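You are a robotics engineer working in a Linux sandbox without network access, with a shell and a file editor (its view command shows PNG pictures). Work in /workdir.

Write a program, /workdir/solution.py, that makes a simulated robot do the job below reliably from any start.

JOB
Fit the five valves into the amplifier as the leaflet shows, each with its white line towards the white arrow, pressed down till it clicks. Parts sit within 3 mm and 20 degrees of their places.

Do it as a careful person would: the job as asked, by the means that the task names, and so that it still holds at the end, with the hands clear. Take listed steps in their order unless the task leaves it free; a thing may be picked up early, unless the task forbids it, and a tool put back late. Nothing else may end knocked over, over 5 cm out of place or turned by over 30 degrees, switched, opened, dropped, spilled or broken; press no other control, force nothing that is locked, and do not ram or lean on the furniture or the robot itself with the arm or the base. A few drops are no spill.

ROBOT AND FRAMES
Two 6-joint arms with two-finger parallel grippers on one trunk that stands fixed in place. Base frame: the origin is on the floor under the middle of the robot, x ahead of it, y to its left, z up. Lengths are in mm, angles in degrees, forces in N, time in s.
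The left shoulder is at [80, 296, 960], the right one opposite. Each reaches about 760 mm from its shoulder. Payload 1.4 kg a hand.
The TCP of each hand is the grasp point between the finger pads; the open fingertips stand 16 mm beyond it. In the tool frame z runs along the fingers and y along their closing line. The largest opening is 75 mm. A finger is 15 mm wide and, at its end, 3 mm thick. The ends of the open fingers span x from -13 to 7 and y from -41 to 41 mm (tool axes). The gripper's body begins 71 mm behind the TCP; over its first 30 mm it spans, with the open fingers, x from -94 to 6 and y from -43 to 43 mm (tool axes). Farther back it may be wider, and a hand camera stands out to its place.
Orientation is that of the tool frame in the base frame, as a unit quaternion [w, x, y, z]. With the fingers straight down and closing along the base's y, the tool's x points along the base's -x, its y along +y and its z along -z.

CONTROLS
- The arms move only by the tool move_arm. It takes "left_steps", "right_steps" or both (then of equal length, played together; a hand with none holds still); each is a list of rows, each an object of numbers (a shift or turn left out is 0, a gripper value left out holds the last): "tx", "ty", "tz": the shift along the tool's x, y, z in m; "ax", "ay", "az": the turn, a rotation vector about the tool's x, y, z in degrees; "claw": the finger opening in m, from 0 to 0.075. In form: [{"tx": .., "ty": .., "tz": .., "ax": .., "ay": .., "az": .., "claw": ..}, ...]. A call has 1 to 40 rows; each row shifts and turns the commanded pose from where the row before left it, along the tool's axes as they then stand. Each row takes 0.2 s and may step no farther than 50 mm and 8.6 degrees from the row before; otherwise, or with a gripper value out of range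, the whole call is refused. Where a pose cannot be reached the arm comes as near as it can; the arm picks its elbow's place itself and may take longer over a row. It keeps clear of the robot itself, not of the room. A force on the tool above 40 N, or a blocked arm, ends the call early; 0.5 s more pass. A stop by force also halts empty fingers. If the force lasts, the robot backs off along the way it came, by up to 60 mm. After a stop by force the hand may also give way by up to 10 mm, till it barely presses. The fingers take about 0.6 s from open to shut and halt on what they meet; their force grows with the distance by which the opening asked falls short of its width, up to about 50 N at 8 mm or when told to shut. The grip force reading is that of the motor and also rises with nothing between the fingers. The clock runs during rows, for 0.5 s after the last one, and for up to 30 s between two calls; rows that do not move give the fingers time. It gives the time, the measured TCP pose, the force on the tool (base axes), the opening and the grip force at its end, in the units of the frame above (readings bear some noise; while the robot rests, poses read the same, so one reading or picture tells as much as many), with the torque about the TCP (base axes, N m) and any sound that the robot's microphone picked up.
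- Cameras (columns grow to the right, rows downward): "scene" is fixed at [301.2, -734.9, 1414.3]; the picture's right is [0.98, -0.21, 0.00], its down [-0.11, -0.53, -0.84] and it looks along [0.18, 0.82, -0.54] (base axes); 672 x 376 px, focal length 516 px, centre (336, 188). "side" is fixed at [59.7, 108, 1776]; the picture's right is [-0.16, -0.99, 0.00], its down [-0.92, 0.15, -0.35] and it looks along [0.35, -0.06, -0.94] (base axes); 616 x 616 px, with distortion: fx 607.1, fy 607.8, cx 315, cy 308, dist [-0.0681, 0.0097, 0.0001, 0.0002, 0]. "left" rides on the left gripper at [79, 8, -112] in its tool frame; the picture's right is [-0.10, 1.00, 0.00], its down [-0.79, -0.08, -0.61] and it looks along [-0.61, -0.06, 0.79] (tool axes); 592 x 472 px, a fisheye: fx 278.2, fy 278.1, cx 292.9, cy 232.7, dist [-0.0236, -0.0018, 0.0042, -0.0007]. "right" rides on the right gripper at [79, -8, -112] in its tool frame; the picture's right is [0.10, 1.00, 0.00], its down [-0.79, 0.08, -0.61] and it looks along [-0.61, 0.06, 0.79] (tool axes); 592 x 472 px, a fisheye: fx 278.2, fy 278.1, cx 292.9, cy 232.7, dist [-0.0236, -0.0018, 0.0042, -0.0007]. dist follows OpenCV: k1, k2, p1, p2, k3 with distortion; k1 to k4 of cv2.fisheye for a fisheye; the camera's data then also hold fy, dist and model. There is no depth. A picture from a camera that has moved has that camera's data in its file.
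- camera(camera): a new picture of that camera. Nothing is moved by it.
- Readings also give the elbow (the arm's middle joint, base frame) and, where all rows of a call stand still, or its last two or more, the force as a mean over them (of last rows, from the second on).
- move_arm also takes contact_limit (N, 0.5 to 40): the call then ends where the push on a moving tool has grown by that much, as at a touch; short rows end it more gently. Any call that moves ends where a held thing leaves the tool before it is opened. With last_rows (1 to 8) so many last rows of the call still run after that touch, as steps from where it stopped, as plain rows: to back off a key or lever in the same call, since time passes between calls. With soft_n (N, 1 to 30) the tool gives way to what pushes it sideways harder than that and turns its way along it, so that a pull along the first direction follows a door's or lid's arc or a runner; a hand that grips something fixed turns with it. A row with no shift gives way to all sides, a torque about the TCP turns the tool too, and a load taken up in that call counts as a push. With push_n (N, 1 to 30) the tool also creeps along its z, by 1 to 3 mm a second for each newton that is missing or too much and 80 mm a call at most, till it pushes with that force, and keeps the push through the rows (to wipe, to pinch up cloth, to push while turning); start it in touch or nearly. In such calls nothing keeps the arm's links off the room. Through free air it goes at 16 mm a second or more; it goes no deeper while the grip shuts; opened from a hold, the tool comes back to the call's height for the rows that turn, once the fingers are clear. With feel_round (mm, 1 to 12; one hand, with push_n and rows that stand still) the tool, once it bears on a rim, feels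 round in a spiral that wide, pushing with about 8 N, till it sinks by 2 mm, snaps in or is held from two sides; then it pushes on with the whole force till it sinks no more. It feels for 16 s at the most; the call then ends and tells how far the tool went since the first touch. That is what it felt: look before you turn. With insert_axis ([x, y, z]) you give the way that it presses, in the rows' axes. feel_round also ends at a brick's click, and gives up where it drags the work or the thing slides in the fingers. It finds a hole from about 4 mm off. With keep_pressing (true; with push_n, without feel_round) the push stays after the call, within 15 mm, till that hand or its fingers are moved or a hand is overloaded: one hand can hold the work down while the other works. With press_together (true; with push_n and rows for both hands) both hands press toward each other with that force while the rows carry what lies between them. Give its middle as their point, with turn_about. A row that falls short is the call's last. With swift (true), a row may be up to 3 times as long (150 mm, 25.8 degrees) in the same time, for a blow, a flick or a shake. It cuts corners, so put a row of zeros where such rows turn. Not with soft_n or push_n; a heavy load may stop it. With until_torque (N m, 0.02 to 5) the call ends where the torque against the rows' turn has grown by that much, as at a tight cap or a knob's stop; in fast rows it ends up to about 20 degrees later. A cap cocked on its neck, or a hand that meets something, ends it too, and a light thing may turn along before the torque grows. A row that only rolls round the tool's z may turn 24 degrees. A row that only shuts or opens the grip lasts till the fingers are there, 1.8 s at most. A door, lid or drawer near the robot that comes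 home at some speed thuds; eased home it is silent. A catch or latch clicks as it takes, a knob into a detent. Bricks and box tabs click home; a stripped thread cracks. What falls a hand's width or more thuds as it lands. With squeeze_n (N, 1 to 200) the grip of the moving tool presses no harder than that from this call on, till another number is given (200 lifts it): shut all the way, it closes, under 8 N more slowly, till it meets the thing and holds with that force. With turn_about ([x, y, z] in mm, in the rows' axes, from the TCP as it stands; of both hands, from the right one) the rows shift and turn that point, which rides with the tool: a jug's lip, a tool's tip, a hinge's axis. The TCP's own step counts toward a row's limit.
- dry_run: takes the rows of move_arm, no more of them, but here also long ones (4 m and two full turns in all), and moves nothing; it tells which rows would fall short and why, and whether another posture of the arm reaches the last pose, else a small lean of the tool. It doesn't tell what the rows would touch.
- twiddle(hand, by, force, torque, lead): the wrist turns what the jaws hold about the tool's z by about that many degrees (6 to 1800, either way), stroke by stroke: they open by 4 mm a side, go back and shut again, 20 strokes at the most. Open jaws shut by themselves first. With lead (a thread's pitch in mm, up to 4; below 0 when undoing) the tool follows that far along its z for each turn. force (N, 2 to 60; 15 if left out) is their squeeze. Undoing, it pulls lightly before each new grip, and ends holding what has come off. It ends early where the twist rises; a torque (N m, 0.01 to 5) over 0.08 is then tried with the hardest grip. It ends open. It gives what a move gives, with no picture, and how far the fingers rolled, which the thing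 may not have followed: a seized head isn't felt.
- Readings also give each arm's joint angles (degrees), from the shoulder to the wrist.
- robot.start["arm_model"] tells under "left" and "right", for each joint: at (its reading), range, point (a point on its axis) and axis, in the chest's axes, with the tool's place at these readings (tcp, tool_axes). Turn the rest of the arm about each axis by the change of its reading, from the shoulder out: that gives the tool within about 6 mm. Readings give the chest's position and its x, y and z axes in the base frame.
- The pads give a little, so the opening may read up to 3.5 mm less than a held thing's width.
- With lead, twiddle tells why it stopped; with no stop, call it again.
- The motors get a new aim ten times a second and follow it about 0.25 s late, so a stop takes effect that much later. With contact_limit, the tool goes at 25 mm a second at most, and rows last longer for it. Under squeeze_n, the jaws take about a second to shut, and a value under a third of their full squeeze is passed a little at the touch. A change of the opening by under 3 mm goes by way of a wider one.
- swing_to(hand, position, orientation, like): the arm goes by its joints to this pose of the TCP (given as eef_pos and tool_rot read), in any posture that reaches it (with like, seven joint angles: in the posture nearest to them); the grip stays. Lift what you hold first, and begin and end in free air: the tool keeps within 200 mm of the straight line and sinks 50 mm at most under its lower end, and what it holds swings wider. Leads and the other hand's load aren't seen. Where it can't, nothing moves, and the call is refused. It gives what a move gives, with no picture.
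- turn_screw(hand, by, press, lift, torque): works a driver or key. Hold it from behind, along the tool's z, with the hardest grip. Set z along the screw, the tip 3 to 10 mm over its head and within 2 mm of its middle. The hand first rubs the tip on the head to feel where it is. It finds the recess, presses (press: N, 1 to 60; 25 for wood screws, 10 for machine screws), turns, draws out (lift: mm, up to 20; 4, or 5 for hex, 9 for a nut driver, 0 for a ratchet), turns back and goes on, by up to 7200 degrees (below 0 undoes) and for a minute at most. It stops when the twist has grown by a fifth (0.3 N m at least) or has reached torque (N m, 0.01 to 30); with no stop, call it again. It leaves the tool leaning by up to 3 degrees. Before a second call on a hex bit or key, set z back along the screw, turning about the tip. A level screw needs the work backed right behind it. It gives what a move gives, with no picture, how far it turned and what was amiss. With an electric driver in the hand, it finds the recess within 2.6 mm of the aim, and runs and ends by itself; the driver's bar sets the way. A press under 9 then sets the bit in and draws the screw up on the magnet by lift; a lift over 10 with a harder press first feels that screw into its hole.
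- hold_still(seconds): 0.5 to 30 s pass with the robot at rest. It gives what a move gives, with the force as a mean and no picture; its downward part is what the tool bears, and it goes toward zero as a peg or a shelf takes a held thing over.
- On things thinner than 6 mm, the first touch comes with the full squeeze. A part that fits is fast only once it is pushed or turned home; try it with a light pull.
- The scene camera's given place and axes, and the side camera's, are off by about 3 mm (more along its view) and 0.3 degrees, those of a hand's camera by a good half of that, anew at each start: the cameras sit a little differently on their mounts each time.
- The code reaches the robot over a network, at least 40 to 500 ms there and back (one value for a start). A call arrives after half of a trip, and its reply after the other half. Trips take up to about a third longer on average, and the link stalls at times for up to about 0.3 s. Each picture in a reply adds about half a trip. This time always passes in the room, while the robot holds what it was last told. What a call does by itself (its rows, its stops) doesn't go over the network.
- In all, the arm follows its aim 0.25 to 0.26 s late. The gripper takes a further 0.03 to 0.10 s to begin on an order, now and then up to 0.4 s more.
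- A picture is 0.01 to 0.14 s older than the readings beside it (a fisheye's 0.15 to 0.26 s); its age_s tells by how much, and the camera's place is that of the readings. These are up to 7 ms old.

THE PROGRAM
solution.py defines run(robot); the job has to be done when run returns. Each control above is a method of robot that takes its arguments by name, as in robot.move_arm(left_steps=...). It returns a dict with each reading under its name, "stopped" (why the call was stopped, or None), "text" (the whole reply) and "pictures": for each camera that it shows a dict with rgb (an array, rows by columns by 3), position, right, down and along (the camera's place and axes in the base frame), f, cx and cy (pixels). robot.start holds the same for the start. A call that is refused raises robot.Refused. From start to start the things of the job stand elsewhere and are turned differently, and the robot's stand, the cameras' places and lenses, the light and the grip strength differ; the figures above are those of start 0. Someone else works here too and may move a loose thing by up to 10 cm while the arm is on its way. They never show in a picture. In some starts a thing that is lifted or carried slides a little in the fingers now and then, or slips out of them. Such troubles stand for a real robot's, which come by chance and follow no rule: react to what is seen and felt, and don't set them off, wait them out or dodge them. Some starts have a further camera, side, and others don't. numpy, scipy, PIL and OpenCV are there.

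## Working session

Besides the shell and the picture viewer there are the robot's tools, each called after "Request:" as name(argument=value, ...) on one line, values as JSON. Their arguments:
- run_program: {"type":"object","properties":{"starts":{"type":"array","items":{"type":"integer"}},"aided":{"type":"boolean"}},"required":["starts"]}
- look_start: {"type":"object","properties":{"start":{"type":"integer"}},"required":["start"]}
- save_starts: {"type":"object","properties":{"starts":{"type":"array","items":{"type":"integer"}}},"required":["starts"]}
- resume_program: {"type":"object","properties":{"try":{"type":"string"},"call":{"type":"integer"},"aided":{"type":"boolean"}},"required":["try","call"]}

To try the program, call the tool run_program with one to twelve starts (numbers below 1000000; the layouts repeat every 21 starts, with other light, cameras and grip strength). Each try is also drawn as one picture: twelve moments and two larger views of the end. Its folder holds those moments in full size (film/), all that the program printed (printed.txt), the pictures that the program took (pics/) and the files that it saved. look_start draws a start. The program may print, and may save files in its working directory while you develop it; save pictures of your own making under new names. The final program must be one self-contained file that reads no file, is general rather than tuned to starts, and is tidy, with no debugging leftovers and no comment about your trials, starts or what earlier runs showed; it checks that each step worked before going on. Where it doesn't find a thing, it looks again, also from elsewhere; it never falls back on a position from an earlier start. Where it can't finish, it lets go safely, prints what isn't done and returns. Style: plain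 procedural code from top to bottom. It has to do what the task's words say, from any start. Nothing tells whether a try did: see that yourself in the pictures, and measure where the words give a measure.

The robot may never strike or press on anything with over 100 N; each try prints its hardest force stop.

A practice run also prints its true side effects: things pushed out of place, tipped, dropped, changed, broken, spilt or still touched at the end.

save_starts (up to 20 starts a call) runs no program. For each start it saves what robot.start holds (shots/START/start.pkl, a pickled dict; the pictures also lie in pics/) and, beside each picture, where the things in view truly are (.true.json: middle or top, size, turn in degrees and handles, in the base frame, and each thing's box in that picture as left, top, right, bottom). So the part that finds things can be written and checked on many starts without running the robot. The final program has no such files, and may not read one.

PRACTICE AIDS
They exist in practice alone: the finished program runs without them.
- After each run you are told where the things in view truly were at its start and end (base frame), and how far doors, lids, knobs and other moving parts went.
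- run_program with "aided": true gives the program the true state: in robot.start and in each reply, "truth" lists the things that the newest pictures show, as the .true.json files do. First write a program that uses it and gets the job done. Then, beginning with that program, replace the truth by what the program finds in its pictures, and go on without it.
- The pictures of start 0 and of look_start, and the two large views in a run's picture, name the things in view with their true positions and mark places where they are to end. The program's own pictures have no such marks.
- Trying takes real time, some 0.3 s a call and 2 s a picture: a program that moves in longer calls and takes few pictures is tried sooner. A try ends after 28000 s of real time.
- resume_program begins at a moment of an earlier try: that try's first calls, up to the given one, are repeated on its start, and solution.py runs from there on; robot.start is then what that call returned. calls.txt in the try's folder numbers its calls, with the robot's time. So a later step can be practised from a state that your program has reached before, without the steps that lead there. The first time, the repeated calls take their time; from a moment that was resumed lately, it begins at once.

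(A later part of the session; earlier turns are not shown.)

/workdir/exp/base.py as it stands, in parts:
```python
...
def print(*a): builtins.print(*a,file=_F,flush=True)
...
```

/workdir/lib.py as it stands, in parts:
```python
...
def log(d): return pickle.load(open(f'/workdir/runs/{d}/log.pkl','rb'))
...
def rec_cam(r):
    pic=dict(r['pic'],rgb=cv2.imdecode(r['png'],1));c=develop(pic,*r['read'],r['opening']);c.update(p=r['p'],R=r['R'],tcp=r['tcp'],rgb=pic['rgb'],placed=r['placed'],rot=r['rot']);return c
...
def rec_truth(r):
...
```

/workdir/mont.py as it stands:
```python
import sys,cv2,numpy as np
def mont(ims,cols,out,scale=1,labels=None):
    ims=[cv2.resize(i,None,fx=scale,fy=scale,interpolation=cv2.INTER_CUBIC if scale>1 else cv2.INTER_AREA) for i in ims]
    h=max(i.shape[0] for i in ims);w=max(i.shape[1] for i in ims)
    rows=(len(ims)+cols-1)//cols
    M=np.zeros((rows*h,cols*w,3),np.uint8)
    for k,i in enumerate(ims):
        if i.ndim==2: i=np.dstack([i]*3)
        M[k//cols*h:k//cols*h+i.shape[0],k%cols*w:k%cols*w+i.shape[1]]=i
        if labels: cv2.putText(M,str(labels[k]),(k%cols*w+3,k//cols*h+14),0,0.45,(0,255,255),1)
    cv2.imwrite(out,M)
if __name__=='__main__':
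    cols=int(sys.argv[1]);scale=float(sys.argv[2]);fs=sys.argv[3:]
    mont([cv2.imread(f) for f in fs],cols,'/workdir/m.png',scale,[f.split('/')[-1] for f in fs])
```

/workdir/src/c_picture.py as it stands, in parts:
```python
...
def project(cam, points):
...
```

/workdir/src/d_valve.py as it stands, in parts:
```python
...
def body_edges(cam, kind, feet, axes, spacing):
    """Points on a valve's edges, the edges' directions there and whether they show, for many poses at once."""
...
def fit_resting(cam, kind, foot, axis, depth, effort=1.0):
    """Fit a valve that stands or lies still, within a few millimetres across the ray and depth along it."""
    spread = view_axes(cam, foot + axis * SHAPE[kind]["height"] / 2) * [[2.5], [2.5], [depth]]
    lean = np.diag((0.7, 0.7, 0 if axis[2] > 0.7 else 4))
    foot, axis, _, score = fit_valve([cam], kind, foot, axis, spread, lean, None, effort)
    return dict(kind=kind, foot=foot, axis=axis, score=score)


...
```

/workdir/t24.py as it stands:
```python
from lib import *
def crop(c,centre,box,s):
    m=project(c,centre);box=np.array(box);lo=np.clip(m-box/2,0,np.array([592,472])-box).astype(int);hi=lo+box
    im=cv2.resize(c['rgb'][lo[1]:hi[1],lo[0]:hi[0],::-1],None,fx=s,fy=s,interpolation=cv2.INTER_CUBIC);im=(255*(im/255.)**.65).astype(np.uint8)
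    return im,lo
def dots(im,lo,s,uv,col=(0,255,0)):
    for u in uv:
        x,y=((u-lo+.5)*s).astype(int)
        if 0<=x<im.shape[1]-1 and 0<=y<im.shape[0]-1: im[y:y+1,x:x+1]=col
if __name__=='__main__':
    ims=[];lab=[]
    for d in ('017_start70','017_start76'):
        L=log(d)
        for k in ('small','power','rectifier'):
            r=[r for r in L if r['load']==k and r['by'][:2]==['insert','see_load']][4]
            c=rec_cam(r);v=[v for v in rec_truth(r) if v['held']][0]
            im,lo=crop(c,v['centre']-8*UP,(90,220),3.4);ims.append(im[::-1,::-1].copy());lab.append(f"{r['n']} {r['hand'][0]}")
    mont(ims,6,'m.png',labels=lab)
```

```bash
cd /workdir && sed -n 95,150p runs/022_start129/log.txt | cut -c1-200; cat t35.py; cat lib.py
```

```text
 276.2      press 6 bend 9 [ 0.3  0.3 -5. ] [0.8 0.1 0. ] [0.3, -1.4, 7.2]
 277.5      press 8 bend 12 [-0.5  0.1 -5.9] [ 1.   0.2 -0. ] [3.1, -2.5, 8.7]
 277.5      pic 40 l [627.8  -3.  864.8] reg15 q0.53 s0.91 [-0.1 -1.1  2.1] [-0.2 -0.3  0.2]
 277.5      pic 41 r [ 677.5 -170.9  919.9] reg15 q0.65 s0.81 [-0.   0.2  0. ] [ 0.  -0.   0.1]
 277.5      load [ 1.3 -0.1 -4.6] ax [ 1.  -1.5] ln -5 [0.32, 0.32] g [40.1 -0.1 28.9] w 20.1 err [ 2.  -0.9 -1.6] tilt 1 z 816 dyaw -1
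 277.5      HEARD snap
 280.2      press 10 bend 16 [ 1.6 -0.3 -8.9] [ 0.8 -0.1  0.8] [5.8, -4.5, 11.1]
 280.2      STOP stopped in row 4 (left hand): the arm was blocked; the commanded pose is now the measured one
 280.2      TEXT move_arm stops so far: 1 | stopped in row 4 (left hand): the arm was blocked; the commanded pose is now the measured one
 282.1      press 12 bend 0 [ 2.9 -1.6 -6.6] [ 0.2 -0.9  1. ] [1.0, -0.5, 1.3]
 282.1     TEXT move_arm stops so far: 1
 283.4     let_go left 32.1
 287.8     sits_home left ('small', array([627.8,  -1.1, 812.8]))
 287.8      pic 42 l [625.5  -0.8 886.8] reg15 q0.57 s0.94 [-0.8 -0.5 -3.5] [ 0.4  0.3 -0.3]
 287.8     sits_home -> True
 287.8    insert -> True
 287.8   advance -> True
 287.8  fill_socket 1
 287.8   advance ('small', array([532.4, 285.4, 780.1])) 1
 287.8    inspect left ('small', array([532.4, 285.4, 780.1])) -1.8
 302.8     pic 43 l [477.1 278.9 916.3] 
 302.8     see sm [535.8 284.4 780. ] [ 0.  -0.1] [0.43] True err [ 2.3 -2.  -1. ] tilt 0 z 781 dyaw -3
 302.8     see re [473.9 307.9 761.1] [0.4 0.5] [0.57] False err [ 0.7 -2.3  1.1] tilt 0 z 760 dyaw -125
 302.8    plan ('small', array([535.8, 284.4, 780. ])) ..
 302.8    plan -> [23.8, 'left', 'az-30/t30', None]
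 302.8    pick_up left ('small', array([535.8, 284.4, 780. ])) az-30/t30
 311.0     pic 44 l [534.4 286.3 857.6] 
 311.0     SEE FAILED sm [535.8 284.4 780. ] [ 0.  -0.1] [0.26] True err [ 2.3 -2.  -1. ] tilt 0 z 781 dyaw -3
 311.0    pick_up -> False
 311.0   advance -> False
 311.0   free_hand left
 316.7   free_hand right
 318.1   survey
 321.8    pic 45 l [527.7 174.6 970.4] 
 325.2    pic 46 l [523.2 306.7 971.7] 
 329.5    pic 47 l [393.1 360.  989. ] 
 334.6    pic 48 l [386.4 112.9 988.8] 
 347.1    pic 49 r [400.6 -92.5 994.5] 
 347.1   VALVES [('sm', [628.0, -1.0, 841.0], 's'), ('po', [427.0, 190.0, 805.0], 's'), ('po', [662.0, 329.0, 803.0], 's'), ('sm', [530.0, 291.0, 808.0], 's'), ('re', [467.0, 313.0, 817.0], 's')] {'xy
 347.1   advance ('small', array([530.1, 291.5, 780.2])) 1
 347.1    inspect left ('small', array([530.1, 291.5, 780.2])) -1.1
 382.1     pic 50 l [474.6 273.2 915.7] 
 382.1     see sm [536.8 285.5 779.3] [-0.1 -0.1] [0.47] False err [ 3.3 -0.9 -1.7] tilt 0 z 781 dyaw -5
 382.1     see re [473.7 309.7 761.7] [ 0.5 -0.7] [0.54] False err [ 0.5 -1.6  1.7] tilt 0 z 760 dyaw 11
 387.7     pic 51 l [542.2 287.9 902.4] 
 387.7     see sm [536.3 283.5 780.1] [0.9 0.2] [0.47] True err [ 3.3 -2.7 -0.9] tilt 0 z 781 dyaw -1
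 387.7    plan ('small', array([536.3, 283.5, 780.1])) ..
 387.7    plan -> [23.9, 'left', 'az-30/t30', None]
 387.7    pick_up left ('small', array([536.3, 283.5, 780.1])) az-30/t30
 395.0     pic 52 l [536.2 286.2 863. ] 
 395.0     SEE FAILED sm [536.3 283.5 780.1] [0.9 0.2] [0.25] True err [ 3.3 -2.7 -0.9] tilt 0 z 781 dyaw -1
 395.0    pick_up -> False
 395.0   advance -> False
 395.0   free_hand left
 400.6   free_hand right
 401.9   survey
from t24 import *
import sys
d=sys.argv[1];L=log(d);ims=[];lab=[]
for n in map(int,sys.argv[2:]):
    r=L[n];c=rec_cam(r);T=rec_truth(r);v=[v for v in T if v['held']] or [min(T,key=lambda v:np.linalg.norm(v['centre']-r['tcp']))];v=v[0]
    im,lo=crop(c,v['centre']-8*UP,(100,160) if v['kind']=='small' else (140,224),4.2 if v['kind']=='small' else 3);s=4.2 if v['kind']=='small' else 3
    ims.append(im[::-1,::-1].copy());lab.append(f"{n} raw")
    nx=L[n+1]
    if nx['grasp'] is not None and r['load']:
        f,a,l=nx['grasp'];f=r['tcp']+r['rot']@f;a=r['rot']@a
        P,_,sh=body_edges(c,v['kind'],f[None],a[None],1.5);dots(im,lo,s,project(c,P[0]))
        ims.append(im[::-1,::-1].copy());lab.append(f"{n} fit")
mont(ims,4,'m.png',labels=lab)
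import glob,pickle,sys,time
from scipy.ndimage import maximum_filter
from mont import mont
for f in sorted(glob.glob('/workdir/src/[a-z]_*.py')): exec(compile(open(f).read(),f,'exec'))
np.set_printoptions(precision=1,suppress=True,linewidth=170)
def rpose(r,h):
    w,x,y,z=r[h+'_tool_rot'];return np.array(r[h+'_eef_pos']),Rotation.from_quat([x,y,z,w]).as_matrix()
def camof(r):
    h=[k for k in r['pictures']][0];p,R=rpose(r['last'],h);c=develop(r['pictures'][h],p,R,r['last'][h+'_gripper_width']);c['rgb']=r['pictures'][h]['rgb'];c['hand']=h;c['rot']=R;return c
def log(d): return pickle.load(open(f'/workdir/runs/{d}/log.pkl','rb'))
AMPS={0:(550,-150),1:(550,-100),2:(600,-50),3:(650,-100),4:(550,-150),5:(550,-150),6:(600,-50),7:(550,-150),8:(550,-150),9:(550,-100),10:(650,-150),12:(550,-150),13:(550,-150),14:(550,-100),16:(550,-100),17:(550,-150),18:(650,-150),19:(550,-100),20:(550,-150)}
def trueamp(d): 
    A=AMPS[int(d.split('start')[1])%21];return dict(xy=np.array([A[0]-22.7,A[1]]),yaw=0.,filled=0)
def view(c,pts,s=4,pad=15,cols=None,box=None):
    uv=project(c,pts);lo=np.maximum(uv.min(0)-pad,0).astype(int);hi=np.minimum(uv.max(0)+pad,[592,472]).astype(int)
    if box is not None: m=(uv.min(0)+uv.max(0))/2;lo=np.clip(m-np.array(box)/2,0,np.array([592,472])-box).astype(int);hi=lo+box
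    im=cv2.resize(c['rgb'][lo[1]:hi[1],lo[0]:hi[0],::-1],None,fx=s,fy=s,interpolation=cv2.INTER_CUBIC);im=(255*(im/255.)**.65).astype(np.uint8)
    for i,u in enumerate(uv): cv2.circle(im,tuple(((u-lo+.5)*s).astype(int).tolist()),1,(0,0,255) if cols is None else cols[i],-1)
    return im[::-1,::-1].copy()
def rec_cam(r):
    pic=dict(r['pic'],rgb=cv2.imdecode(r['png'],1));c=develop(pic,*r['read'],r['opening']);c.update(p=r['p'],R=r['R'],tcp=r['tcp'],rgb=pic['rgb'],placed=r['placed'],rot=r['rot']);return c
KN={'small':'small','brown':'power','tall ':'rectifier'}
def rec_truth(r):
    out=[]
    for t in r['truth']:
        if not t['name'].endswith('valve'): continue
        k=KN[t['name'][:5]];y=r['amp']['yaw'];c=on_amp(r['amp'],np.array(t['centre'])-(*r['trueamp'],0))
        a=UP.copy() if t['tilt']<45 else heading(t['yaw']-90+y)*np.sin(np.radians(t['tilt']))+UP*np.cos(np.radians(t['tilt']))
        f=c-a*SHAPE[k]['height']/2
        if t['tilt']<=1: f[2]=t['foot_top_z'][0]
        out.append(dict(kind=k,foot=f,axis=a,line=heading(t['yaw']-90+y),tilt=t['tilt'],centre=c,held=r['load']==k and np.linalg.norm(c-r['tcp'])<40))
    return out
```

```bash
cd /workdir && cat t24.py && cat > t38.py <<'EOF'
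from t24 import *
import sys
# crops of pictures around the valve nearest the tcp, with the true model drawn
d=sys.argv[1];L=log(d);ims=[];lab=[]
for n in map(int,sys.argv[2:]):
    r=L[n];c=rec_cam(r);T=rec_truth(r);v=min(T,key=lambda v:np.linalg.norm(v['centre']-r['tcp']))
    s=3.2 if v['kind']=='small' else 2.3
    im,lo=crop(c,v['centre'],(130,160) if v['kind']=='small' else (180,224),s)
    ims.append(im[::-1,::-1].copy());lab.append(f"{n} raw")
    f=fit_resting(c,v['kind'],v['foot'],v['axis'],4);print(n,f['score'],f['foot']-v['foot'],f['axis'])
    P,_,sh=body_edges(c,v['kind'],f['foot'][None],f['axis'][None],1.5);dots(im,lo,s,project(c,P[0]))
    ims.append(im[::-1,::-1].copy());lab.append(f"{n} fit")
mont(ims,4,'m.png',labels=lab)
EOF
OMP_NUM_THREADS=1 python3 t38.py 022_start129 43 44 51 52
```

```text
from lib import *
def crop(c,centre,box,s):
    m=project(c,centre);box=np.array(box);lo=np.clip(m-box/2,0,np.array([592,472])-box).astype(int);hi=lo+box
    im=cv2.resize(c['rgb'][lo[1]:hi[1],lo[0]:hi[0],::-1],None,fx=s,fy=s,interpolation=cv2.INTER_CUBIC);im=(255*(im/255.)**.65).astype(np.uint8)
    return im,lo
def dots(im,lo,s,uv,col=(0,255,0)):
    for u in uv:
        x,y=((u-lo+.5)*s).astype(int)
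        if 0<=x<im.shape[1]-1 and 0<=y<im.shape[0]-1: im[y:y+1,x:x+1]=col
if __name__=='__main__':
    ims=[];lab=[]
    for d in ('017_start70','017_start76'):
        L=log(d)
        for k in ('small','power','rectifier'):
            r=[r for r in L if r['load']==k and r['by'][:2]==['insert','see_load']][4]
            c=rec_cam(r);v=[v for v in rec_truth(r) if v['held']][0]
            im,lo=crop(c,v['centre']-8*UP,(90,220),3.4);ims.append(im[::-1,::-1].copy());lab.append(f"{r['n']} {r['hand'][0]}")
    mont(ims,6,'m.png',labels=lab)
43 0.5743614880968114 [ 0.4 -2.7  0.9] [0. 0. 1.]
44 0.2619692717454902 [ 8.6 -4.2 -0.8] [-0. -0.  1.]
51 0.47540211852305087 [ 0.7 -2.5  3.3] [0. 0. 1.]
52 0.25248971413208926 [ 3.7 -3.3  2.2] [0. 0. 1.]
```

View /workdir/m.png

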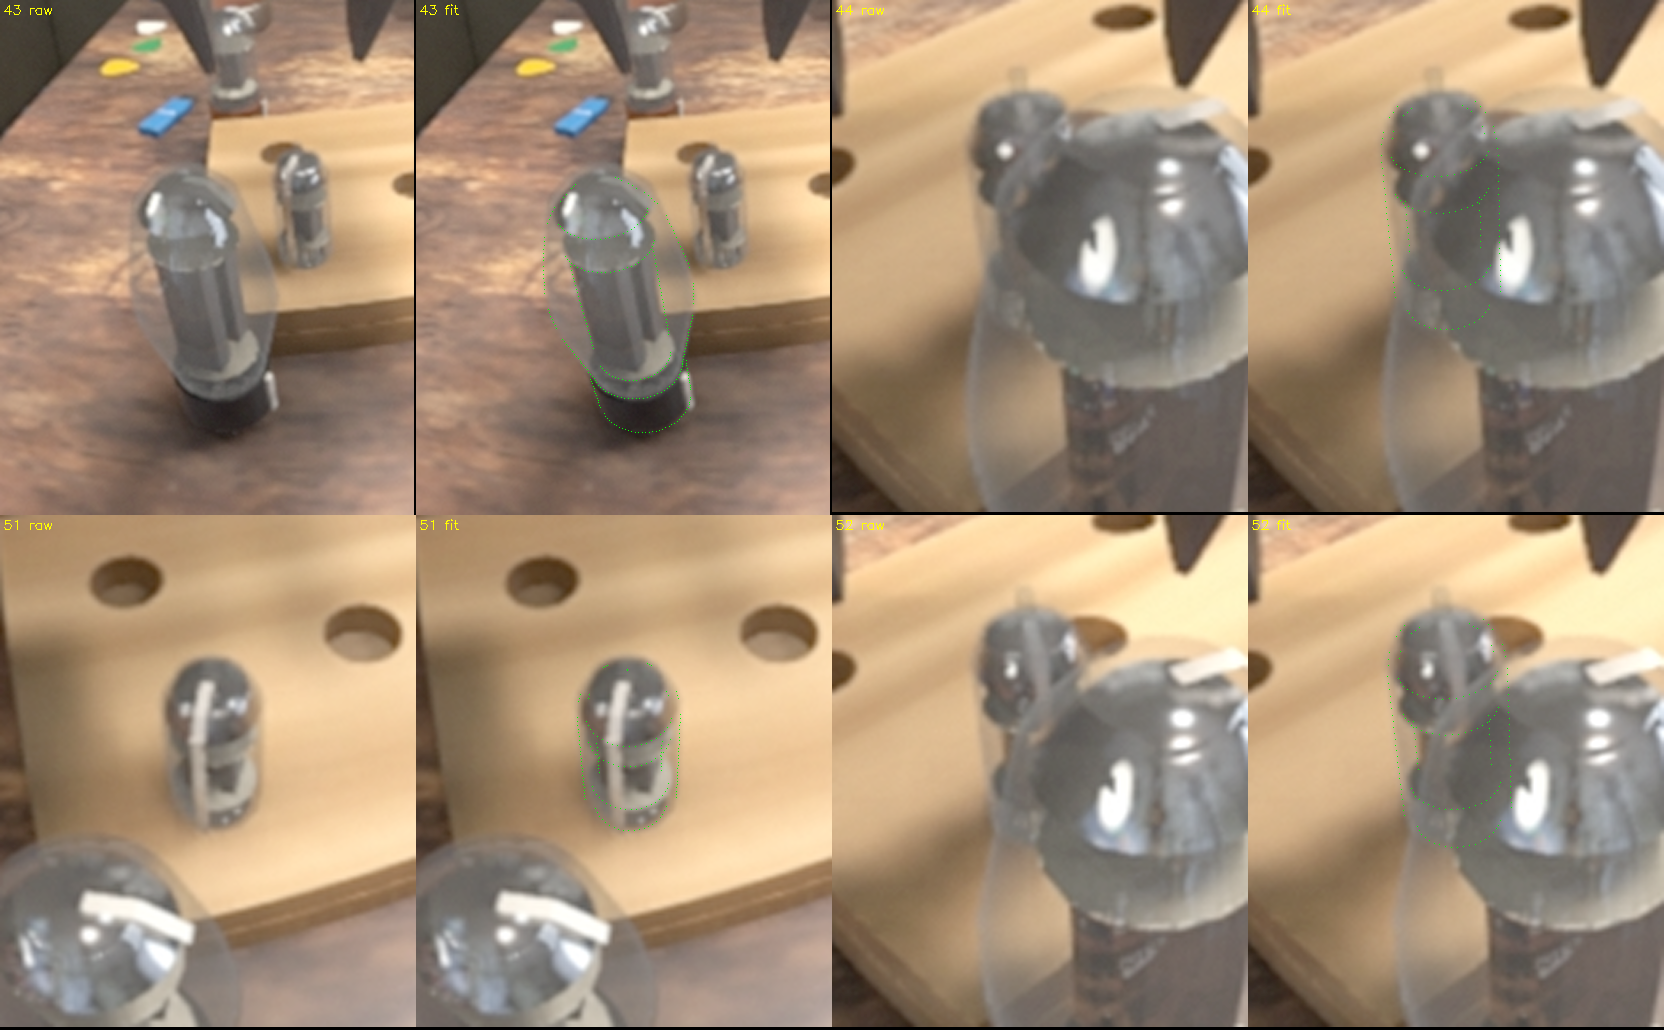

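```bash
cd /workdir && sed -n 520,600p runs/022_start136/log.txt | grep -v ' pic ' | cut -c1-190
```

```text
1021.0      press 8 bend 9 [-1.2 -1.  -9.6] [-0.5  0.6 -0.3] [6.3, 1.0, 9.2]
1021.0      load [-0.5 -0.3 -7.2] ax [-0.3 -0.4] ln 0 [0.63, 0.64] g [40.6  0.6 58.2] w 27.3 err [ 1.6  0.4 -1.5] tilt 3 z 818 dyaw -1
1024.2      press 10 bend 12 [-1.1 -0.7 -8. ] [ 0.3 -0.2  0.4] [-0.8, -0.3, 8.8]
1025.8      press 12 bend 15 [-2.4  0.2 -8.8] [0.2 0.1 0.5] [-0.3, 0.0, 9.8]
1027.3      press 14 bend 17 [ -2.9   0.4 -11. ] [0.1 0.2 0.4] [-1.5, 0.0, 13.2]
1027.3      load [-0.3 -0.2 -8.3] ax [-0.5 -0.4] ln 0 [0.52, 0.52] g [40.5  0.7 58.3] w 27.3 err [ 1.7  0.4 -1.6] tilt 3 z 816 dyaw -1
1031.3      press 16 bend 20 [-1.3 -0.9 -9.3] [ 0.3 -0.   0.3] [-5.0, -1.2, 13.1]
1031.3      STOP stopped in row 4 (right hand): the arm was blocked; the commanded pose is now the measured one
1031.3      TEXT move_arm stops so far: 4 | stopped in row 4 (right hand): the arm was blocked; the commanded pose is now the measured one
1033.3      press 18 bend 0 [ 1.4 -0.1 -4.6] [ 0.6 -1.   0.4] [-1.4, 0.1, 1.7]
1033.3     TEXT move_arm stops so far: 4
1034.8     load [-0.2  0.  -8.8] ax [-0.1 -0.5] ln 1 [0.51, 0.51] g [40.4  1.  58.6] w 27.3 err [ 2.   0.6 -1.1] tilt 2 z 816 dyaw 0
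1034.8     land right [ 624.3 -204.2  824.2] [-1.  0.  0.]
1034.8      load [-0.4  0.1 -8.6] ax [-0.4 -0.6] ln 1 [0.63, 0.64] g [40.4  1.  58.3] w 27.3 err [ 1.6  0.5 -0.9] tilt 2 z 816 dyaw 0
1034.8     press_home right [ 624.3 -204.2  824.2] [-1.  0.  0.]
1040.4      press 2 bend 2 [-1.6  0.4 -9.2] [ 0.5 -0.4  0.9] [-5.0, -1.8, 0.8]
1042.0      press 4 bend 5 [ -1.8   0.3 -10.1] [ 0.5 -0.1  0.9] [-5.8, -1.5, 2.4]
1043.5      press 6 bend 7 [ -2.    0.1 -11. ] [ 0.5 -0.   0.9] [-5.4, -2.2, 4.6]
1045.1      press 8 bend 10 [ -2.3   0.2 -11.5] [0.4 0.1 0.9] [-3.1, -1.1, 6.6]
1045.1      load [-0.2  0.1 -8.7] ax [-0.4 -0.5] ln 1 [0.52, 0.52] g [40.2  0.8 58.7] w 27.3 err [ 1.7 -0.3 -1. ] tilt 2 z 816 dyaw 0
1048.7      press 10 bend 12 [-1.1 -0.4 -9.5] [ 0.3 -0.4  0.6] [-1.4, -0.8, 9.2]
1050.3      press 12 bend 15 [ -2.2  -0.6 -10.7] [0.2 0.1 0.6] [-2.9, -1.1, 11.3]
1051.8      press 14 bend 17 [ -2.4  -0.6 -11.5] [0.2 0.2 0.6] [2.6, -0.2, 16.6]
1051.8      load [-0.2  0.1 -8.7] ax [-0.6 -0.4] ln 1 [0.52, 0.52] g [40.3  0.9 58.6] w 27.3 err [ 1.7 -0.3 -1. ] tilt 3 z 816 dyaw 0
1051.8      STOP stopped in row 4 (right hand): the arm was blocked; the commanded pose is now the measured one
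1051.8      TEXT move_arm stops so far: 5 | stopped in row 4 (right hand): the arm was blocked; the commanded pose is now the measured one
1056.2      press 16 bend 0 [ 1.8 -0.2 -3.6] [ 0.5 -1.5  0.6] [-1.6, -0.6, 1.0]
1056.2     TEXT move_arm stops so far: 5
1057.7     load [-0.1 -0.  -8.8] ax [-0.4 -0.2] ln 0 [0.5, 0.5] g [40.2  0.6 58.8] w 27.3 err [ 1.9 -0.2 -1.1] tilt 2 z 816 dyaw -1
1057.7     land right [ 624.3 -204.2  824.2] [-1.  0.  0.]
1057.7      load [-0.1 -0.1 -8.8] ax [-0.4 -0.2] ln 0 [0.52, 0.52] g [40.2  0.5 58.7] w 27.3 err [ 1.9 -0.3 -1.1] tilt 2 z 816 dyaw -1
1057.7     press_home right [ 624.3 -204.2  824.2] [-1.  0.  0.]
1063.8      press 2 bend 2 [-0.9 -0.2 -9.8] [ 0.1 -0.3  0.2] [-5.7, -1.7, 0.0]
1065.3      press 4 bend 4 [ -1.3  -0.1 -10.6] [ 0.1 -0.2  0.2] [-5.9, -2.1, 1.2]
1066.9      press 6 bend 7 [ -1.7  -0.4 -11.4] [ 0.  -0.1  0.1] [-4.2, -1.8, 4.3]
1068.4      press 8 bend 10 [ -1.7  -0.3 -12. ] [ 0.1 -0.1  0.2] [0.5, -0.7, 7.9]
1068.4      load [-0.1 -0.  -8.8] ax [-0.5 -0.1] ln 0 [0.52, 0.52] g [40.3  0.7 58.4] w 27.3 err [ 1.8 -0.2 -1.1] tilt 2 z 816 dyaw -1
1072.2      press 10 bend 12 [-1.2 -0.3 -9.5] [ 0.1 -0.2 -0.1] [-1.2, -0.6, 8.8]
1073.8      press 12 bend 15 [ -2.1  -0.6 -10.8] [0.  0.1 0. ] [-3.3, -0.9, 9.8]
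1075.4      press 14 bend 17 [ -2.6  -0.4 -11.4] [0.  0.1 0. ] [0.6, -0.2, 15.1]
1075.4      load [-0.1 -0.1 -8.8] ax [-0.6 -0.2] ln -0 [0.53, 0.53] g [40.2  0.8 58.8] w 27.3 err [ 1.8 -0.3 -1.1] tilt 3 z 816 dyaw -1
1075.4      STOP stopped in row 4 (right hand): the arm was blocked; the commanded pose is now the measured one
1075.4      TEXT move_arm stops so far: 6 | stopped in row 4 (right hand): the arm was blocked; the commanded pose is now the measured one
1079.8      press 16 bend 0 [ 2.1 -0.6 -4.3] [ 0.2 -1.2 -0.1] [-1.1, -0.3, 2.1]
1079.8     TEXT move_arm stops so far: 6
1081.3     load [-0.1  0.1 -8.6] ax [-0.7 -0.3] ln 0 [0.5, 0.5] g [40.1  0.9 58.6] w 27.0 err [ 1.7 -0.3 -0.9] tilt 2 z 816 dyaw -1
1081.3    insert -> False
1081.3   advance -> False
1081.3   free_hand left
1085.5   free_hand right
1095.6    load [-1.  -0.3 16.5] ax [-0.3  0.2] ln -1 [0.62, 0.62] g [39.5  0.6 58.4] w 27.0 err [ 1.1 -0.3 -0.8] tilt 2 z 841 dyaw -2
1095.6    plan_carry right ..
1095.6    plan_carry -> [0, '[-1.  0.  0.]']
1095.6    put_down right [ 503.5 -226.   760. ] [0. 0. 1.] [-1.  0.  0.]
1105.9     load [-119.2  -21.6  -34.4] ax [-0.5  0.2] ln -0 [0.61, 0.61] g [39.8  0.5 58.8] w 27.0 err [ 3.4 -3.8 -2.7] tilt 2 z 791 dyaw -1
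1110.3     load [-119.3  -20.9  -44.3] ax [-0.5 -0.1] ln -1 [0.61, 0.61] g [39.7  0.9 58.6] w 27.0 err [ 3.3 -3.4 -2.6] tilt 2 z 782 dyaw -1
```

```bash
cd /workdir && sed -n 660,790p runs/022_start136/log.txt | cut -c1-170 | sed -E 's/array//g; s/ +/ /g'
```

```text
1280.1 TEXT move_arm stops so far: 7
1281.7 let_go right 39.2
1286.6 sits_home right ('power', ([ 624.2, -203.8, 812.8]))
1286.6 pic 270 r [ 620.2 -206.4 927.1] reg15 q0.72 s0.99 [-1.4 -0.5 -5.6] [-0.2 1.1 0. ]
1286.6 sits_home -> True
1286.6 insert -> True
1286.6 advance -> True
1286.6 fill_socket 4
1286.6 advance ('rectifier', ([652. , 206.7, 764.6])) 4
1286.6 inspect left ('rectifier', ([652. , 206.7, 764.6])) -8.9
1301.3 pic 271 l [601.2 218.2 908.7] 
1301.3 see re [653.3 201.9 761.2] [-0.2 1.1] [0.41] False err [-9.3 -2.6 1.2] tilt 0 z 760 dyaw 132
1301.3 plan ('rectifier', ([653.3, 201.9, 761.2])) ..
1301.3 plan -> [11.1, 'left', 'az0/t45', None]
1301.3 pick_up left ('rectifier', ([653.3, 201.9, 761.2])) az0/t45
1309.1 pic 272 l [645.1 206. 897.3] 
1309.1 see re [656.2 201.3 761.7] [-0.2 0.8] [0.49] False err [-6.5 -3.5 1.7] tilt 0 z 760 dyaw 132
1314.7 pic 273 l [647.9 206.2 852. ] 
1314.7 see re [659.8 200.9 761.1] [-2.4 0.9] [0.46] False err [-4.9 -3.8 1.1] tilt 0 z 760 dyaw 132
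1319.4 pic 274 l [646.5 206. 837.9] 
1319.4 see re [658.9 200.4 760.6] [-0.5 1. ] [0.42] False err [-4. -4.2 0.6] tilt 0 z 760 dyaw 4
1323.9 pic 275 l [649.6 204.5 836.4] 
1323.9 see re [662.4 201.7 760.3] [-2.4 0.5] [0.44] False err [-2.3 -3.3 0.3] tilt 0 z 760 dyaw 6
1328.5 pic 276 l [651.1 205.2 831.4] 
1328.5 see re [661.3 201. 759.5] [-0.5 0.4] [0.43] False err [-1.6 -4.1 -0.5] tilt 0 z 760 dyaw 6
1333.1 pic 277 l [651.9 204.8 835.9] 
1333.1 see re [662.2 200.8 759.6] [-0.8 0.5] [0.47] False err [-1. -4.3 -0.4] tilt 0 z 760 dyaw 6
1337.6 pic 278 l [652.1 204.6 835.8] 
1337.6 see re [662.7 200.6 759.6] [-1. 0.6] [0.46] False err [-0.7 -4.4 -0.5] tilt 0 z 760 dyaw 6
1342.3 pic 279 l [654. 204.3 837.1] 
1342.3 see re [662.5 200.9 759.2] [-0.9 0.6] [0.47] False err [-0.7 -4. -0.8] tilt 0 z 760 dyaw 6
1346.8 pic 280 l [654.4 204.4 836.9] 
1346.8 see re [662.8 201.1 759. ] [-0.8 0.7] [0.46] False err [-0.4 -3.8 -1. ] tilt 0 z 760 dyaw 6
1346.8 pick_up -> False
1346.8 advance -> False
1346.8 free_hand left
1353.9 free_hand right
1355.6 survey
1360.5 pic 281 l [530. 119.5 964.6] 
1364.8 pic 282 l [532.6 250.1 977.7] 
1370.0 pic 283 l [ 405.9 308.6 1007.6] 
1375.7 pic 284 l [381.5 80.7 996.5] 
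1388.9 pic 285 r [ 397.5 -148.9 992.3] 
1388.9 VALVES [('sm', [629.0, -58.0, 841.0], 's'), ('po', [627.0, -153.0, 856.0], 's'), ('sm', [628.0, -102.0, 841.0], 's'), ('po', [624.0, -204.0, 856.0], 's'), ('re',
1388.9 advance ('rectifier', ([649.3, 203.7, 763.4])) 4
1388.9 inspect left ('rectifier', ([649.3, 203.7, 763.4])) -9.3
1406.7 TEXT move_arm left hand out of reach, approached as far as the arm can: row 16 (row 16: joint 4 at its end (1 is at the shoulder); short by 19.0 mm and 2.0 deg
1410.7 TEXT move_arm stops so far: 7
1417.2 pic 286 l [588.9 192.2 929.7] reg35 q0.00 s0.00 [0. 0. 0.] [0. 0. 0.]
1417.2 see re [666.2 200.4 771.5] [-0.4 0.2] [0.46] False err [ 3.4 -5. 11.5] tilt 0 z 760 dyaw 8
1417.2 plan ('rectifier', ([666.2, 200.4, 771.5])) ..
1417.2 plan -> [11.3, 'left', 'az-10/t45', None]
1417.2 pick_up left ('rectifier', ([666.2, 200.4, 771.5])) az-10/t45
1425.0 pic 287 l [666.7 200.1 903.1] 
1425.0 see re [657. 204.6 761.9] [0.2 1. ] [0.5] False err [-5.2 0. 1.9] tilt 0 z 760 dyaw 8
1430.4 pic 288 l [659.2 203.9 850.6] 
1430.4 see re [661. 205.7 761.1] [-2.3 0.4] [0.39] False err [-3.6 0.6 1. ] tilt 0 z 760 dyaw 8
1434.6 pic 289 l [659.3 206.7 839.7] 
1434.6 see re [660.8 205.7 760.8] [-1.3 0. ] [0.32] False err [-2.9 0.2 0.8] tilt 0 z 760 dyaw 8
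1438.7 pic 290 l [659. 206.8 832.7] 
1438.7 see re [662.3 203.8 759.4] [-1.9 0.6] [0.37] False err [-1.9 -1.1 -0.6] tilt 0 z 760 dyaw 8
1442.8 pic 291 l [660.7 206.1 832.8] 
1442.8 see re [662.6 204.6 759.3] [-1.1 0.5] [0.39] False err [-0.9 -0.4 -0.7] tilt 0 z 760 dyaw 8
1452.6 let_go left 55
1458.1 pick_up -> False
1458.1 advance -> False
1458.1 free_hand left
1462.4 free_hand right
1463.9 survey
1468.5 pic 292 l [531.5 119.6 959.5] 
1472.7 pic 293 l [534.3 251.2 967.3] 
1477.9 pic 294 l [404.2 305. 990.5] 
1483.3 pic 295 l [388.3 77. 986.2] 
1496.7 pic 296 r [ 396.8 -149.1 992.5] 
1496.7 VALVES [('sm', [629.0, -58.0, 841.0], 's'), ('po', [627.0, -153.0, 856.0], 's'), ('sm', [628.0, -102.0, 841.0], 's'), ('po', [624.0, -204.0, 856.0], 's'), ('re',
1496.7 advance ('rectifier', ([642.3, 206. , 757.4])) 4
1496.7 inspect left ('rectifier', ([642.3, 206. , 757.4])) -9.2
1521.1 pic 297 l [603.6 212.3 893.9] 
1521.1 see re [649.4 205.4 761.9] [0.1 0.4] [0.41] False err [-5.9 -1. 1.9] tilt 0 z 760 dyaw 129
1521.1 plan ('rectifier', ([649.4, 205.4, 761.9])) ..
1521.1 plan -> [11.1, 'left', 'az0/t45', None]
1521.1 pick_up left ('rectifier', ([649.4, 205.4, 761.9])) az0/t45
1528.7 pic 298 l [652.3 206.2 899.4] 
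1528.7 see re [649.4 202.9 761.5] [0. 0.4] [0.5] False err [-6.1 -3.5 1.5] tilt 0 z 760 dyaw 129
1533.9 pic 299 l [651.3 203. 849.9] 
1533.9 see re [652.9 201.7 761. ] [-1.8 0.5] [0.48] False err [-4.4 -4.6 0.9] tilt 0 z 760 dyaw 129
1538.1 pic 300 l [652.3 201.9 842.2] 
1538.1 see re [652.4 201.7 759.9] [-0.3 0.5] [0.41] False err [-3.4 -4.6 -0.1] tilt 0 z 760 dyaw 5
1542.2 pic 301 l [652.8 202.2 835.5] 
1542.2 see re [653.7 202.9 759.9] [-0.5 0.6] [0.41] False err [-2.2 -3.3 -0.2] tilt 0 z 760 dyaw 5
1546.2 pic 302 l [653. 202.9 834.4] 
1546.2 see re [654.6 204.6 759.7] [-0.6 0.6] [0.42] False err [-1.5 -1.6 -0.3] tilt 0 z 760 dyaw 5
1550.4 pic 303 l [653.8 203.7 834.1] 
1550.4 see re [655.2 204.9 759.3] [-0.8 0.4] [0.43] False err [-1. -1.4 -0.7] tilt 0 z 760 dyaw 5
1554.4 pic 304 l [653.9 204.2 832.1] 
1554.4 see re [655.1 204.7 758.9] [-0.5 0.5] [0.4] False err [-0.9 -1.6 -1.1] tilt 0 z 760 dyaw 7
1564.1 let_go left 55
1569.6 pick_up -> False
1569.6 advance -> False
1569.6 free_hand left
1573.9 free_hand right
1575.4 survey
1580.0 pic 305 l [534.5 119.1 962.7] 
1584.1 pic 306 l [530.6 251.3 968.5] 
1589.4 pic 307 l [401. 304.6 989.3] 
1594.8 pic 308 l [387.8 77.1 986.5] 
1608.2 pic 309 r [ 395.1 -149.7 991.7] 
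1608.2 VALVES [('sm', [629.0, -58.0, 841.0], 's'), ('po', [627.0, -153.0, 856.0], 's'), ('sm', [628.0, -102.0, 841.0], 's'), ('po', [624.0, -204.0, 856.0], 's'), ('re',
1608.2 advance ('rectifier', ([634. , 207.5, 763. ])) 4
1608.2 inspect left ('rectifier', ([634. , 207.5, 763. ])) -9.1
1632.5 pic 310 l [593.8 213.8 897.5] 
1632.5 see re [637.7 205.5 762.9] [0.6 1.1] [0.4] False err [-7.4 -2.6 2.9] tilt 0 z 760 dyaw 55
1632.5 plan ('rectifier', ([637.7, 205.5, 762.9])) ..
1632.5 plan -> [11.1, 'left', 'az-10/t40', None]
1632.5 pick_up left ('rectifier', ([637.7, 205.5, 762.9])) az-10/t40
1639.9 pic 311 l [636.4 206.1 895.2] 
1639.9 see re [639.6 207.3 763. ] [0.1 1.1] [0.46] False err [-5.8 -0.8 2.9] tilt 0 z 760 dyaw 61
1644.9 pic 312 l [641.1 207.7 852.4] 
1644.9 see re [642.8 207.9 762.3] [-1.6 0.8] [0.37] False err [-4.3 -0.5 2.3] tilt 0 z 760 dyaw 61
1649.0 pic 313 l [641.9 208.6 841.4] 
1649.0 see re [644.1 207.4 761.5] [-1.8 0.6] [0.32] False err [-3.1 -1.2 1.5] tilt 0 z 760 dyaw 61
1653.1 pic 314 l [641.1 209.7 832.9] 
1653.1 see re [643.8 206.7 761. ] [-0.8 0.5] [0.32] False err [-2.5 -2. 1. ] tilt 0 z 760 dyaw 61
1657.0 pic 315 l [644.1 208.6 837. ] 
1657.0 see re [644. 206.7 760.8] [-0.3 0.7] [0.35] False err [-1.8 -1.8 0.8] tilt 0 z 760 dyaw 61
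1665.5 pic 316 l [638. 211. 845.4] 
1665.5 load [ 13.7 466.8 -53.8] ax [ 1.6 -0.1] ln 114 [0.4, 0.41] g [48.4 -1.3 57.4] w 41.6 err [-2.3 -1. 2.4] tilt 2 z 767 dyaw 61
1665.5 plan_carry left ..
1665.5 plan_carry -> [5, '[-0.8 -0.5 0. ]']
1665.5 put_down left [454. -64.2 760. ] [0. 0. 1.] [-0.8 -0.5 0. ]
1673.7 pic 317 l [455.6 -59.8 861.1] reg35 q0.20 s0.95 [ 8.8 -9.8 4. ] [-3.7 -1.4 2.2]
```

```bash
cd /workdir && cat > ins.py <<'EOF'
import re,sys
for d in sys.argv[1:]:
    L=open(f'/workdir/runs/{d}/log.txt').read().splitlines()
    cur=None
    for i,l in enumerate(L):
        t=float(l[:6]) if re.match(r'\s*\d+\.\d',l) else 0
        if re.search(r' insert (left|right)',l): cur=dict(t0=t,h=l.split()[-2][0],idx=l.split()[-1],loads=0,lands=0,presses=0,click=None,stops=0,n=i+1,last='',pre='',f=0,b=0)
        if not cur: continue
        if ' load ' in l or 'LOAD' in l: cur['loads']+=1;cur['last']=l
        if ' land ' in l and '->' not in l: cur['lands']+=1
        if 'press_home' in l and '->' not in l: cur['presses']+=1;cur['pre']=cur['last'];cur['nl']=cur['loads']
        if 'STOP' in l: cur['stops']+=1
        if 'HEARD' in l and cur['click'] is None: cur['click']=-1
        m=re.search(r'press (\d+) bend (\d+)',l)
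        if m and cur['click']==-1: cur['click']=m.groups()
        if 'insert ->' in l or (' advance' in l) or 'fill_socket' in l or 'END' in l:
            p=re.sub(r'\s+',' ',cur['pre']);m=re.search(r'load (\[.*?\]) ax (\[.*?\]) ln (\S+) (\[.*?\]).*(err.*)',p)
            print(d[-3:],'V%d'%(int(cur['idx'])+1),cur['h'],'L%d'%cur['n'],'%3ds'%(t-cur['t0']),'looks',cur.get('nl'),'lands',cur['lands'],'click',cur['click'],'stops',cur['stops'],'FAIL' if 'False' in l else '',*(m.groups() if m else ()))
            cur=None
EOF
python3 ins.py 022_start126 022_start127 022_start129 022_start136 021_start106
```

```text
126 V1 l L45  99s looks 17 lands 1 click ('14', '17') stops 0  [-0.4 0.1 -1.5] [0.9 0.1] 0 [0.39, 0.38] err [ 0.4 0.1 -0.5] tilt 0 z 819 dyaw 1
126 V2 r L167  45s looks 4 lands 1 click ('12', '12') stops 0  [1.3 0.6 0.6] [ 0.5 -0.7] -1 [0.42, 0.42] err [ 0.8 0.2 -0.4] tilt 1 z 821 dyaw -2
126 V3 r L251  57s looks 4 lands 1 click ('18', '15') stops 0  [-1.5 -0.8 -1.7] [-0.4 -0.1] 0 [0.54, 0.54] err [ 0.4 0.2 -1. ] tilt 1 z 823 dyaw 0
126 V4 r L367  56s looks 3 lands 1 click ('18', '17') stops 0  [-1.5 -0.1 0.5] [ 0.5 -0. ] 1 [0.5, 0.5] err [ 1.2 -0.1 -0.8] tilt 2 z 825 dyaw 0
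126 V5 r L459 115s looks 14 lands 2 click ('16', '17') stops 0  [-0.4 -0.4 -2.3] [0.2 0.5] -0 [0.4, 0.4] err [ 1.1 0.1 -1.1] tilt 1 z 823 dyaw 0
127 V1 r L45  65s looks 5 lands 1 click ('14', '15') stops 0  [0.7 0.8 0.8] [-0.5 -0.1] 1 [0.31, 0.31] err [ 0.8 -0.3 -0.2] tilt 1 z 821 dyaw -1
127 V2 l L108  58s looks 7 lands 1 click ('12', '15') stops 0  [ 0. 0.1 -0.3] [ 1. -0.6] -0 [0.35, 0.35] err [-0.2 -0.2 -0.3] tilt 2 z 819 dyaw 1
127 V3 r L201  88s looks 14 lands 1 click ('14', '16') stops 0  [-0.2 0.3 -2.1] [0.9 1.3] 1 [0.51, 0.51] err [ 0.8 0.2 -0.4] tilt 1 z 823 dyaw 1
127 V4 r L315  60s looks 5 lands 1 click ('18', '22') stops 0  [ 1. 0.3 -1.9] [-0.1 -0.6] 1 [0.49, 0.49] err [ 1.3 -0.2 -1.3] tilt 2 z 823 dyaw 0
127 V5 r L405  67s looks 6 lands 1 click ('18', '22') stops 0  [ 0.9 0.1 -1.7] [0.4 0.1] -0 [0.44, 0.44] err [ 1.5 0.2 -0.5] tilt 0 z 823 dyaw 0
129 V1 l L74  46s looks 5 lands 1 click ('10', '16') stops 1  [-0.6 -0.3 -0. ] [ 1.6 -0.6] -7 [0.35, 0.35] err [ 0.5 -0.6 -0. ] tilt 1 z 820 dyaw -2
136 V1 r L46 129s looks 23 lands 2 click ('14', '0') stops 1  [-1.1 -0.1 -2.1] [2.2 0.6] 8 [0.39, 0.39] err [ 1.2 0.1 -1.1] tilt 2 z 818 dyaw 0
136 V2 r L191 170s looks 31 lands 2 click ('14', '17') stops 1  [-0.9 -0.5 -1.5] [1.3 0.5] 1 [0.39, 0.39] err [ 2. 0.6 -0.6] tilt 3 z 818 dyaw 0
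136 V3 r L366  54s looks 3 lands 1 click ('18', '0') stops 1  [ 0.4 -0. -3. ] [0.1 0.1] -0 [0.44, 0.44] err [ 1.8 0. -1.3] tilt 2 z 822 dyaw 0
136 V4 r L462 151s looks 21 lands 5 click None stops 3 FAIL [-0.1 -0.1 -8.8] [-0.4 -0.2] 0 [0.52, 0.52] err [ 1.9 -0.3 -1.1] tilt 2 z 816 dyaw -1
136 V4 r L629  55s looks 3 lands 1 click ('16', '20') stops 1  [ 0.4 -0.4 -2.5] [-0.4 0.1] -1 [0.51, 0.51] err [ 1.3 -0.3 -0.8] tilt 2 z 822 dyaw -2
136 V5 r L851  90s looks 9 lands 1 click ('20', '22') stops 0  [-1.6 0. -2.4] [-0.2 -0.2] -0 [0.62, 0.62] err [ 1.4 -0.2 -1.2] tilt 1 z 822 dyaw 1
```

```bash
cd /workdir && grep -h "STOP" runs/*/log.txt | sed -E 's/^ *[0-9.]+ +//' | cut -c1-110 | sort | uniq -c | sort -rn | head -20; grep -h -i "blocked" runs/01[0-4]*/log.txt | cut -c1-220 | head -12
```

```text
      7 STOP stopped in row 4 (right hand): the arm was blocked; the commanded pose is now the measured one
      3 STOP stopped in row 8 (right hand): the arm was blocked (hand on something outside); the commanded pose is now
      2 STOP stopped in row 6 (right hand): the arm was blocked (hand on something outside); the commanded pose is now
      2 STOP stopped in row 5 (left hand): the arm was blocked; the commanded pose is now the measured one
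      1 STOP stopped in row 4 (left hand): the arm was blocked; the commanded pose is now the measured one
      1 STOP stopped in row 10 (right hand): the arm was blocked (hand on something outside); the commanded pose is no
STOP stopped in row 6 (right hand): the arm was blocked (hand on something outside); the commanded pose is now the measured one
STOP stopped in row 8 (right hand): the arm was blocked (hand on something outside); the commanded pose is now the measured one
STOP stopped in row 10 (right hand): the arm was blocked (hand on something outside); the commanded pose is now the measured one
STOP stopped in row 6 (right hand): the arm was blocked (hand on something outside); the commanded pose is now the measured one
STOP stopped in row 8 (right hand): the arm was blocked (hand on something outside); the commanded pose is now the measured one
STOP stopped in row 8 (right hand): the arm was blocked (hand on something outside); the commanded pose is now the measured one
STOP stopped in row 5 (left hand): the arm was blocked; the commanded pose is now the measured one
    {'stopped': 'stopped in row 5 (left hand): the arm was blocked; the commanded pose is now the measured one', 'heard': 'snap', 'stops so far': 1, 'stopped in row 5 (left hand)': 'the arm was blocked; the commanded pos
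```

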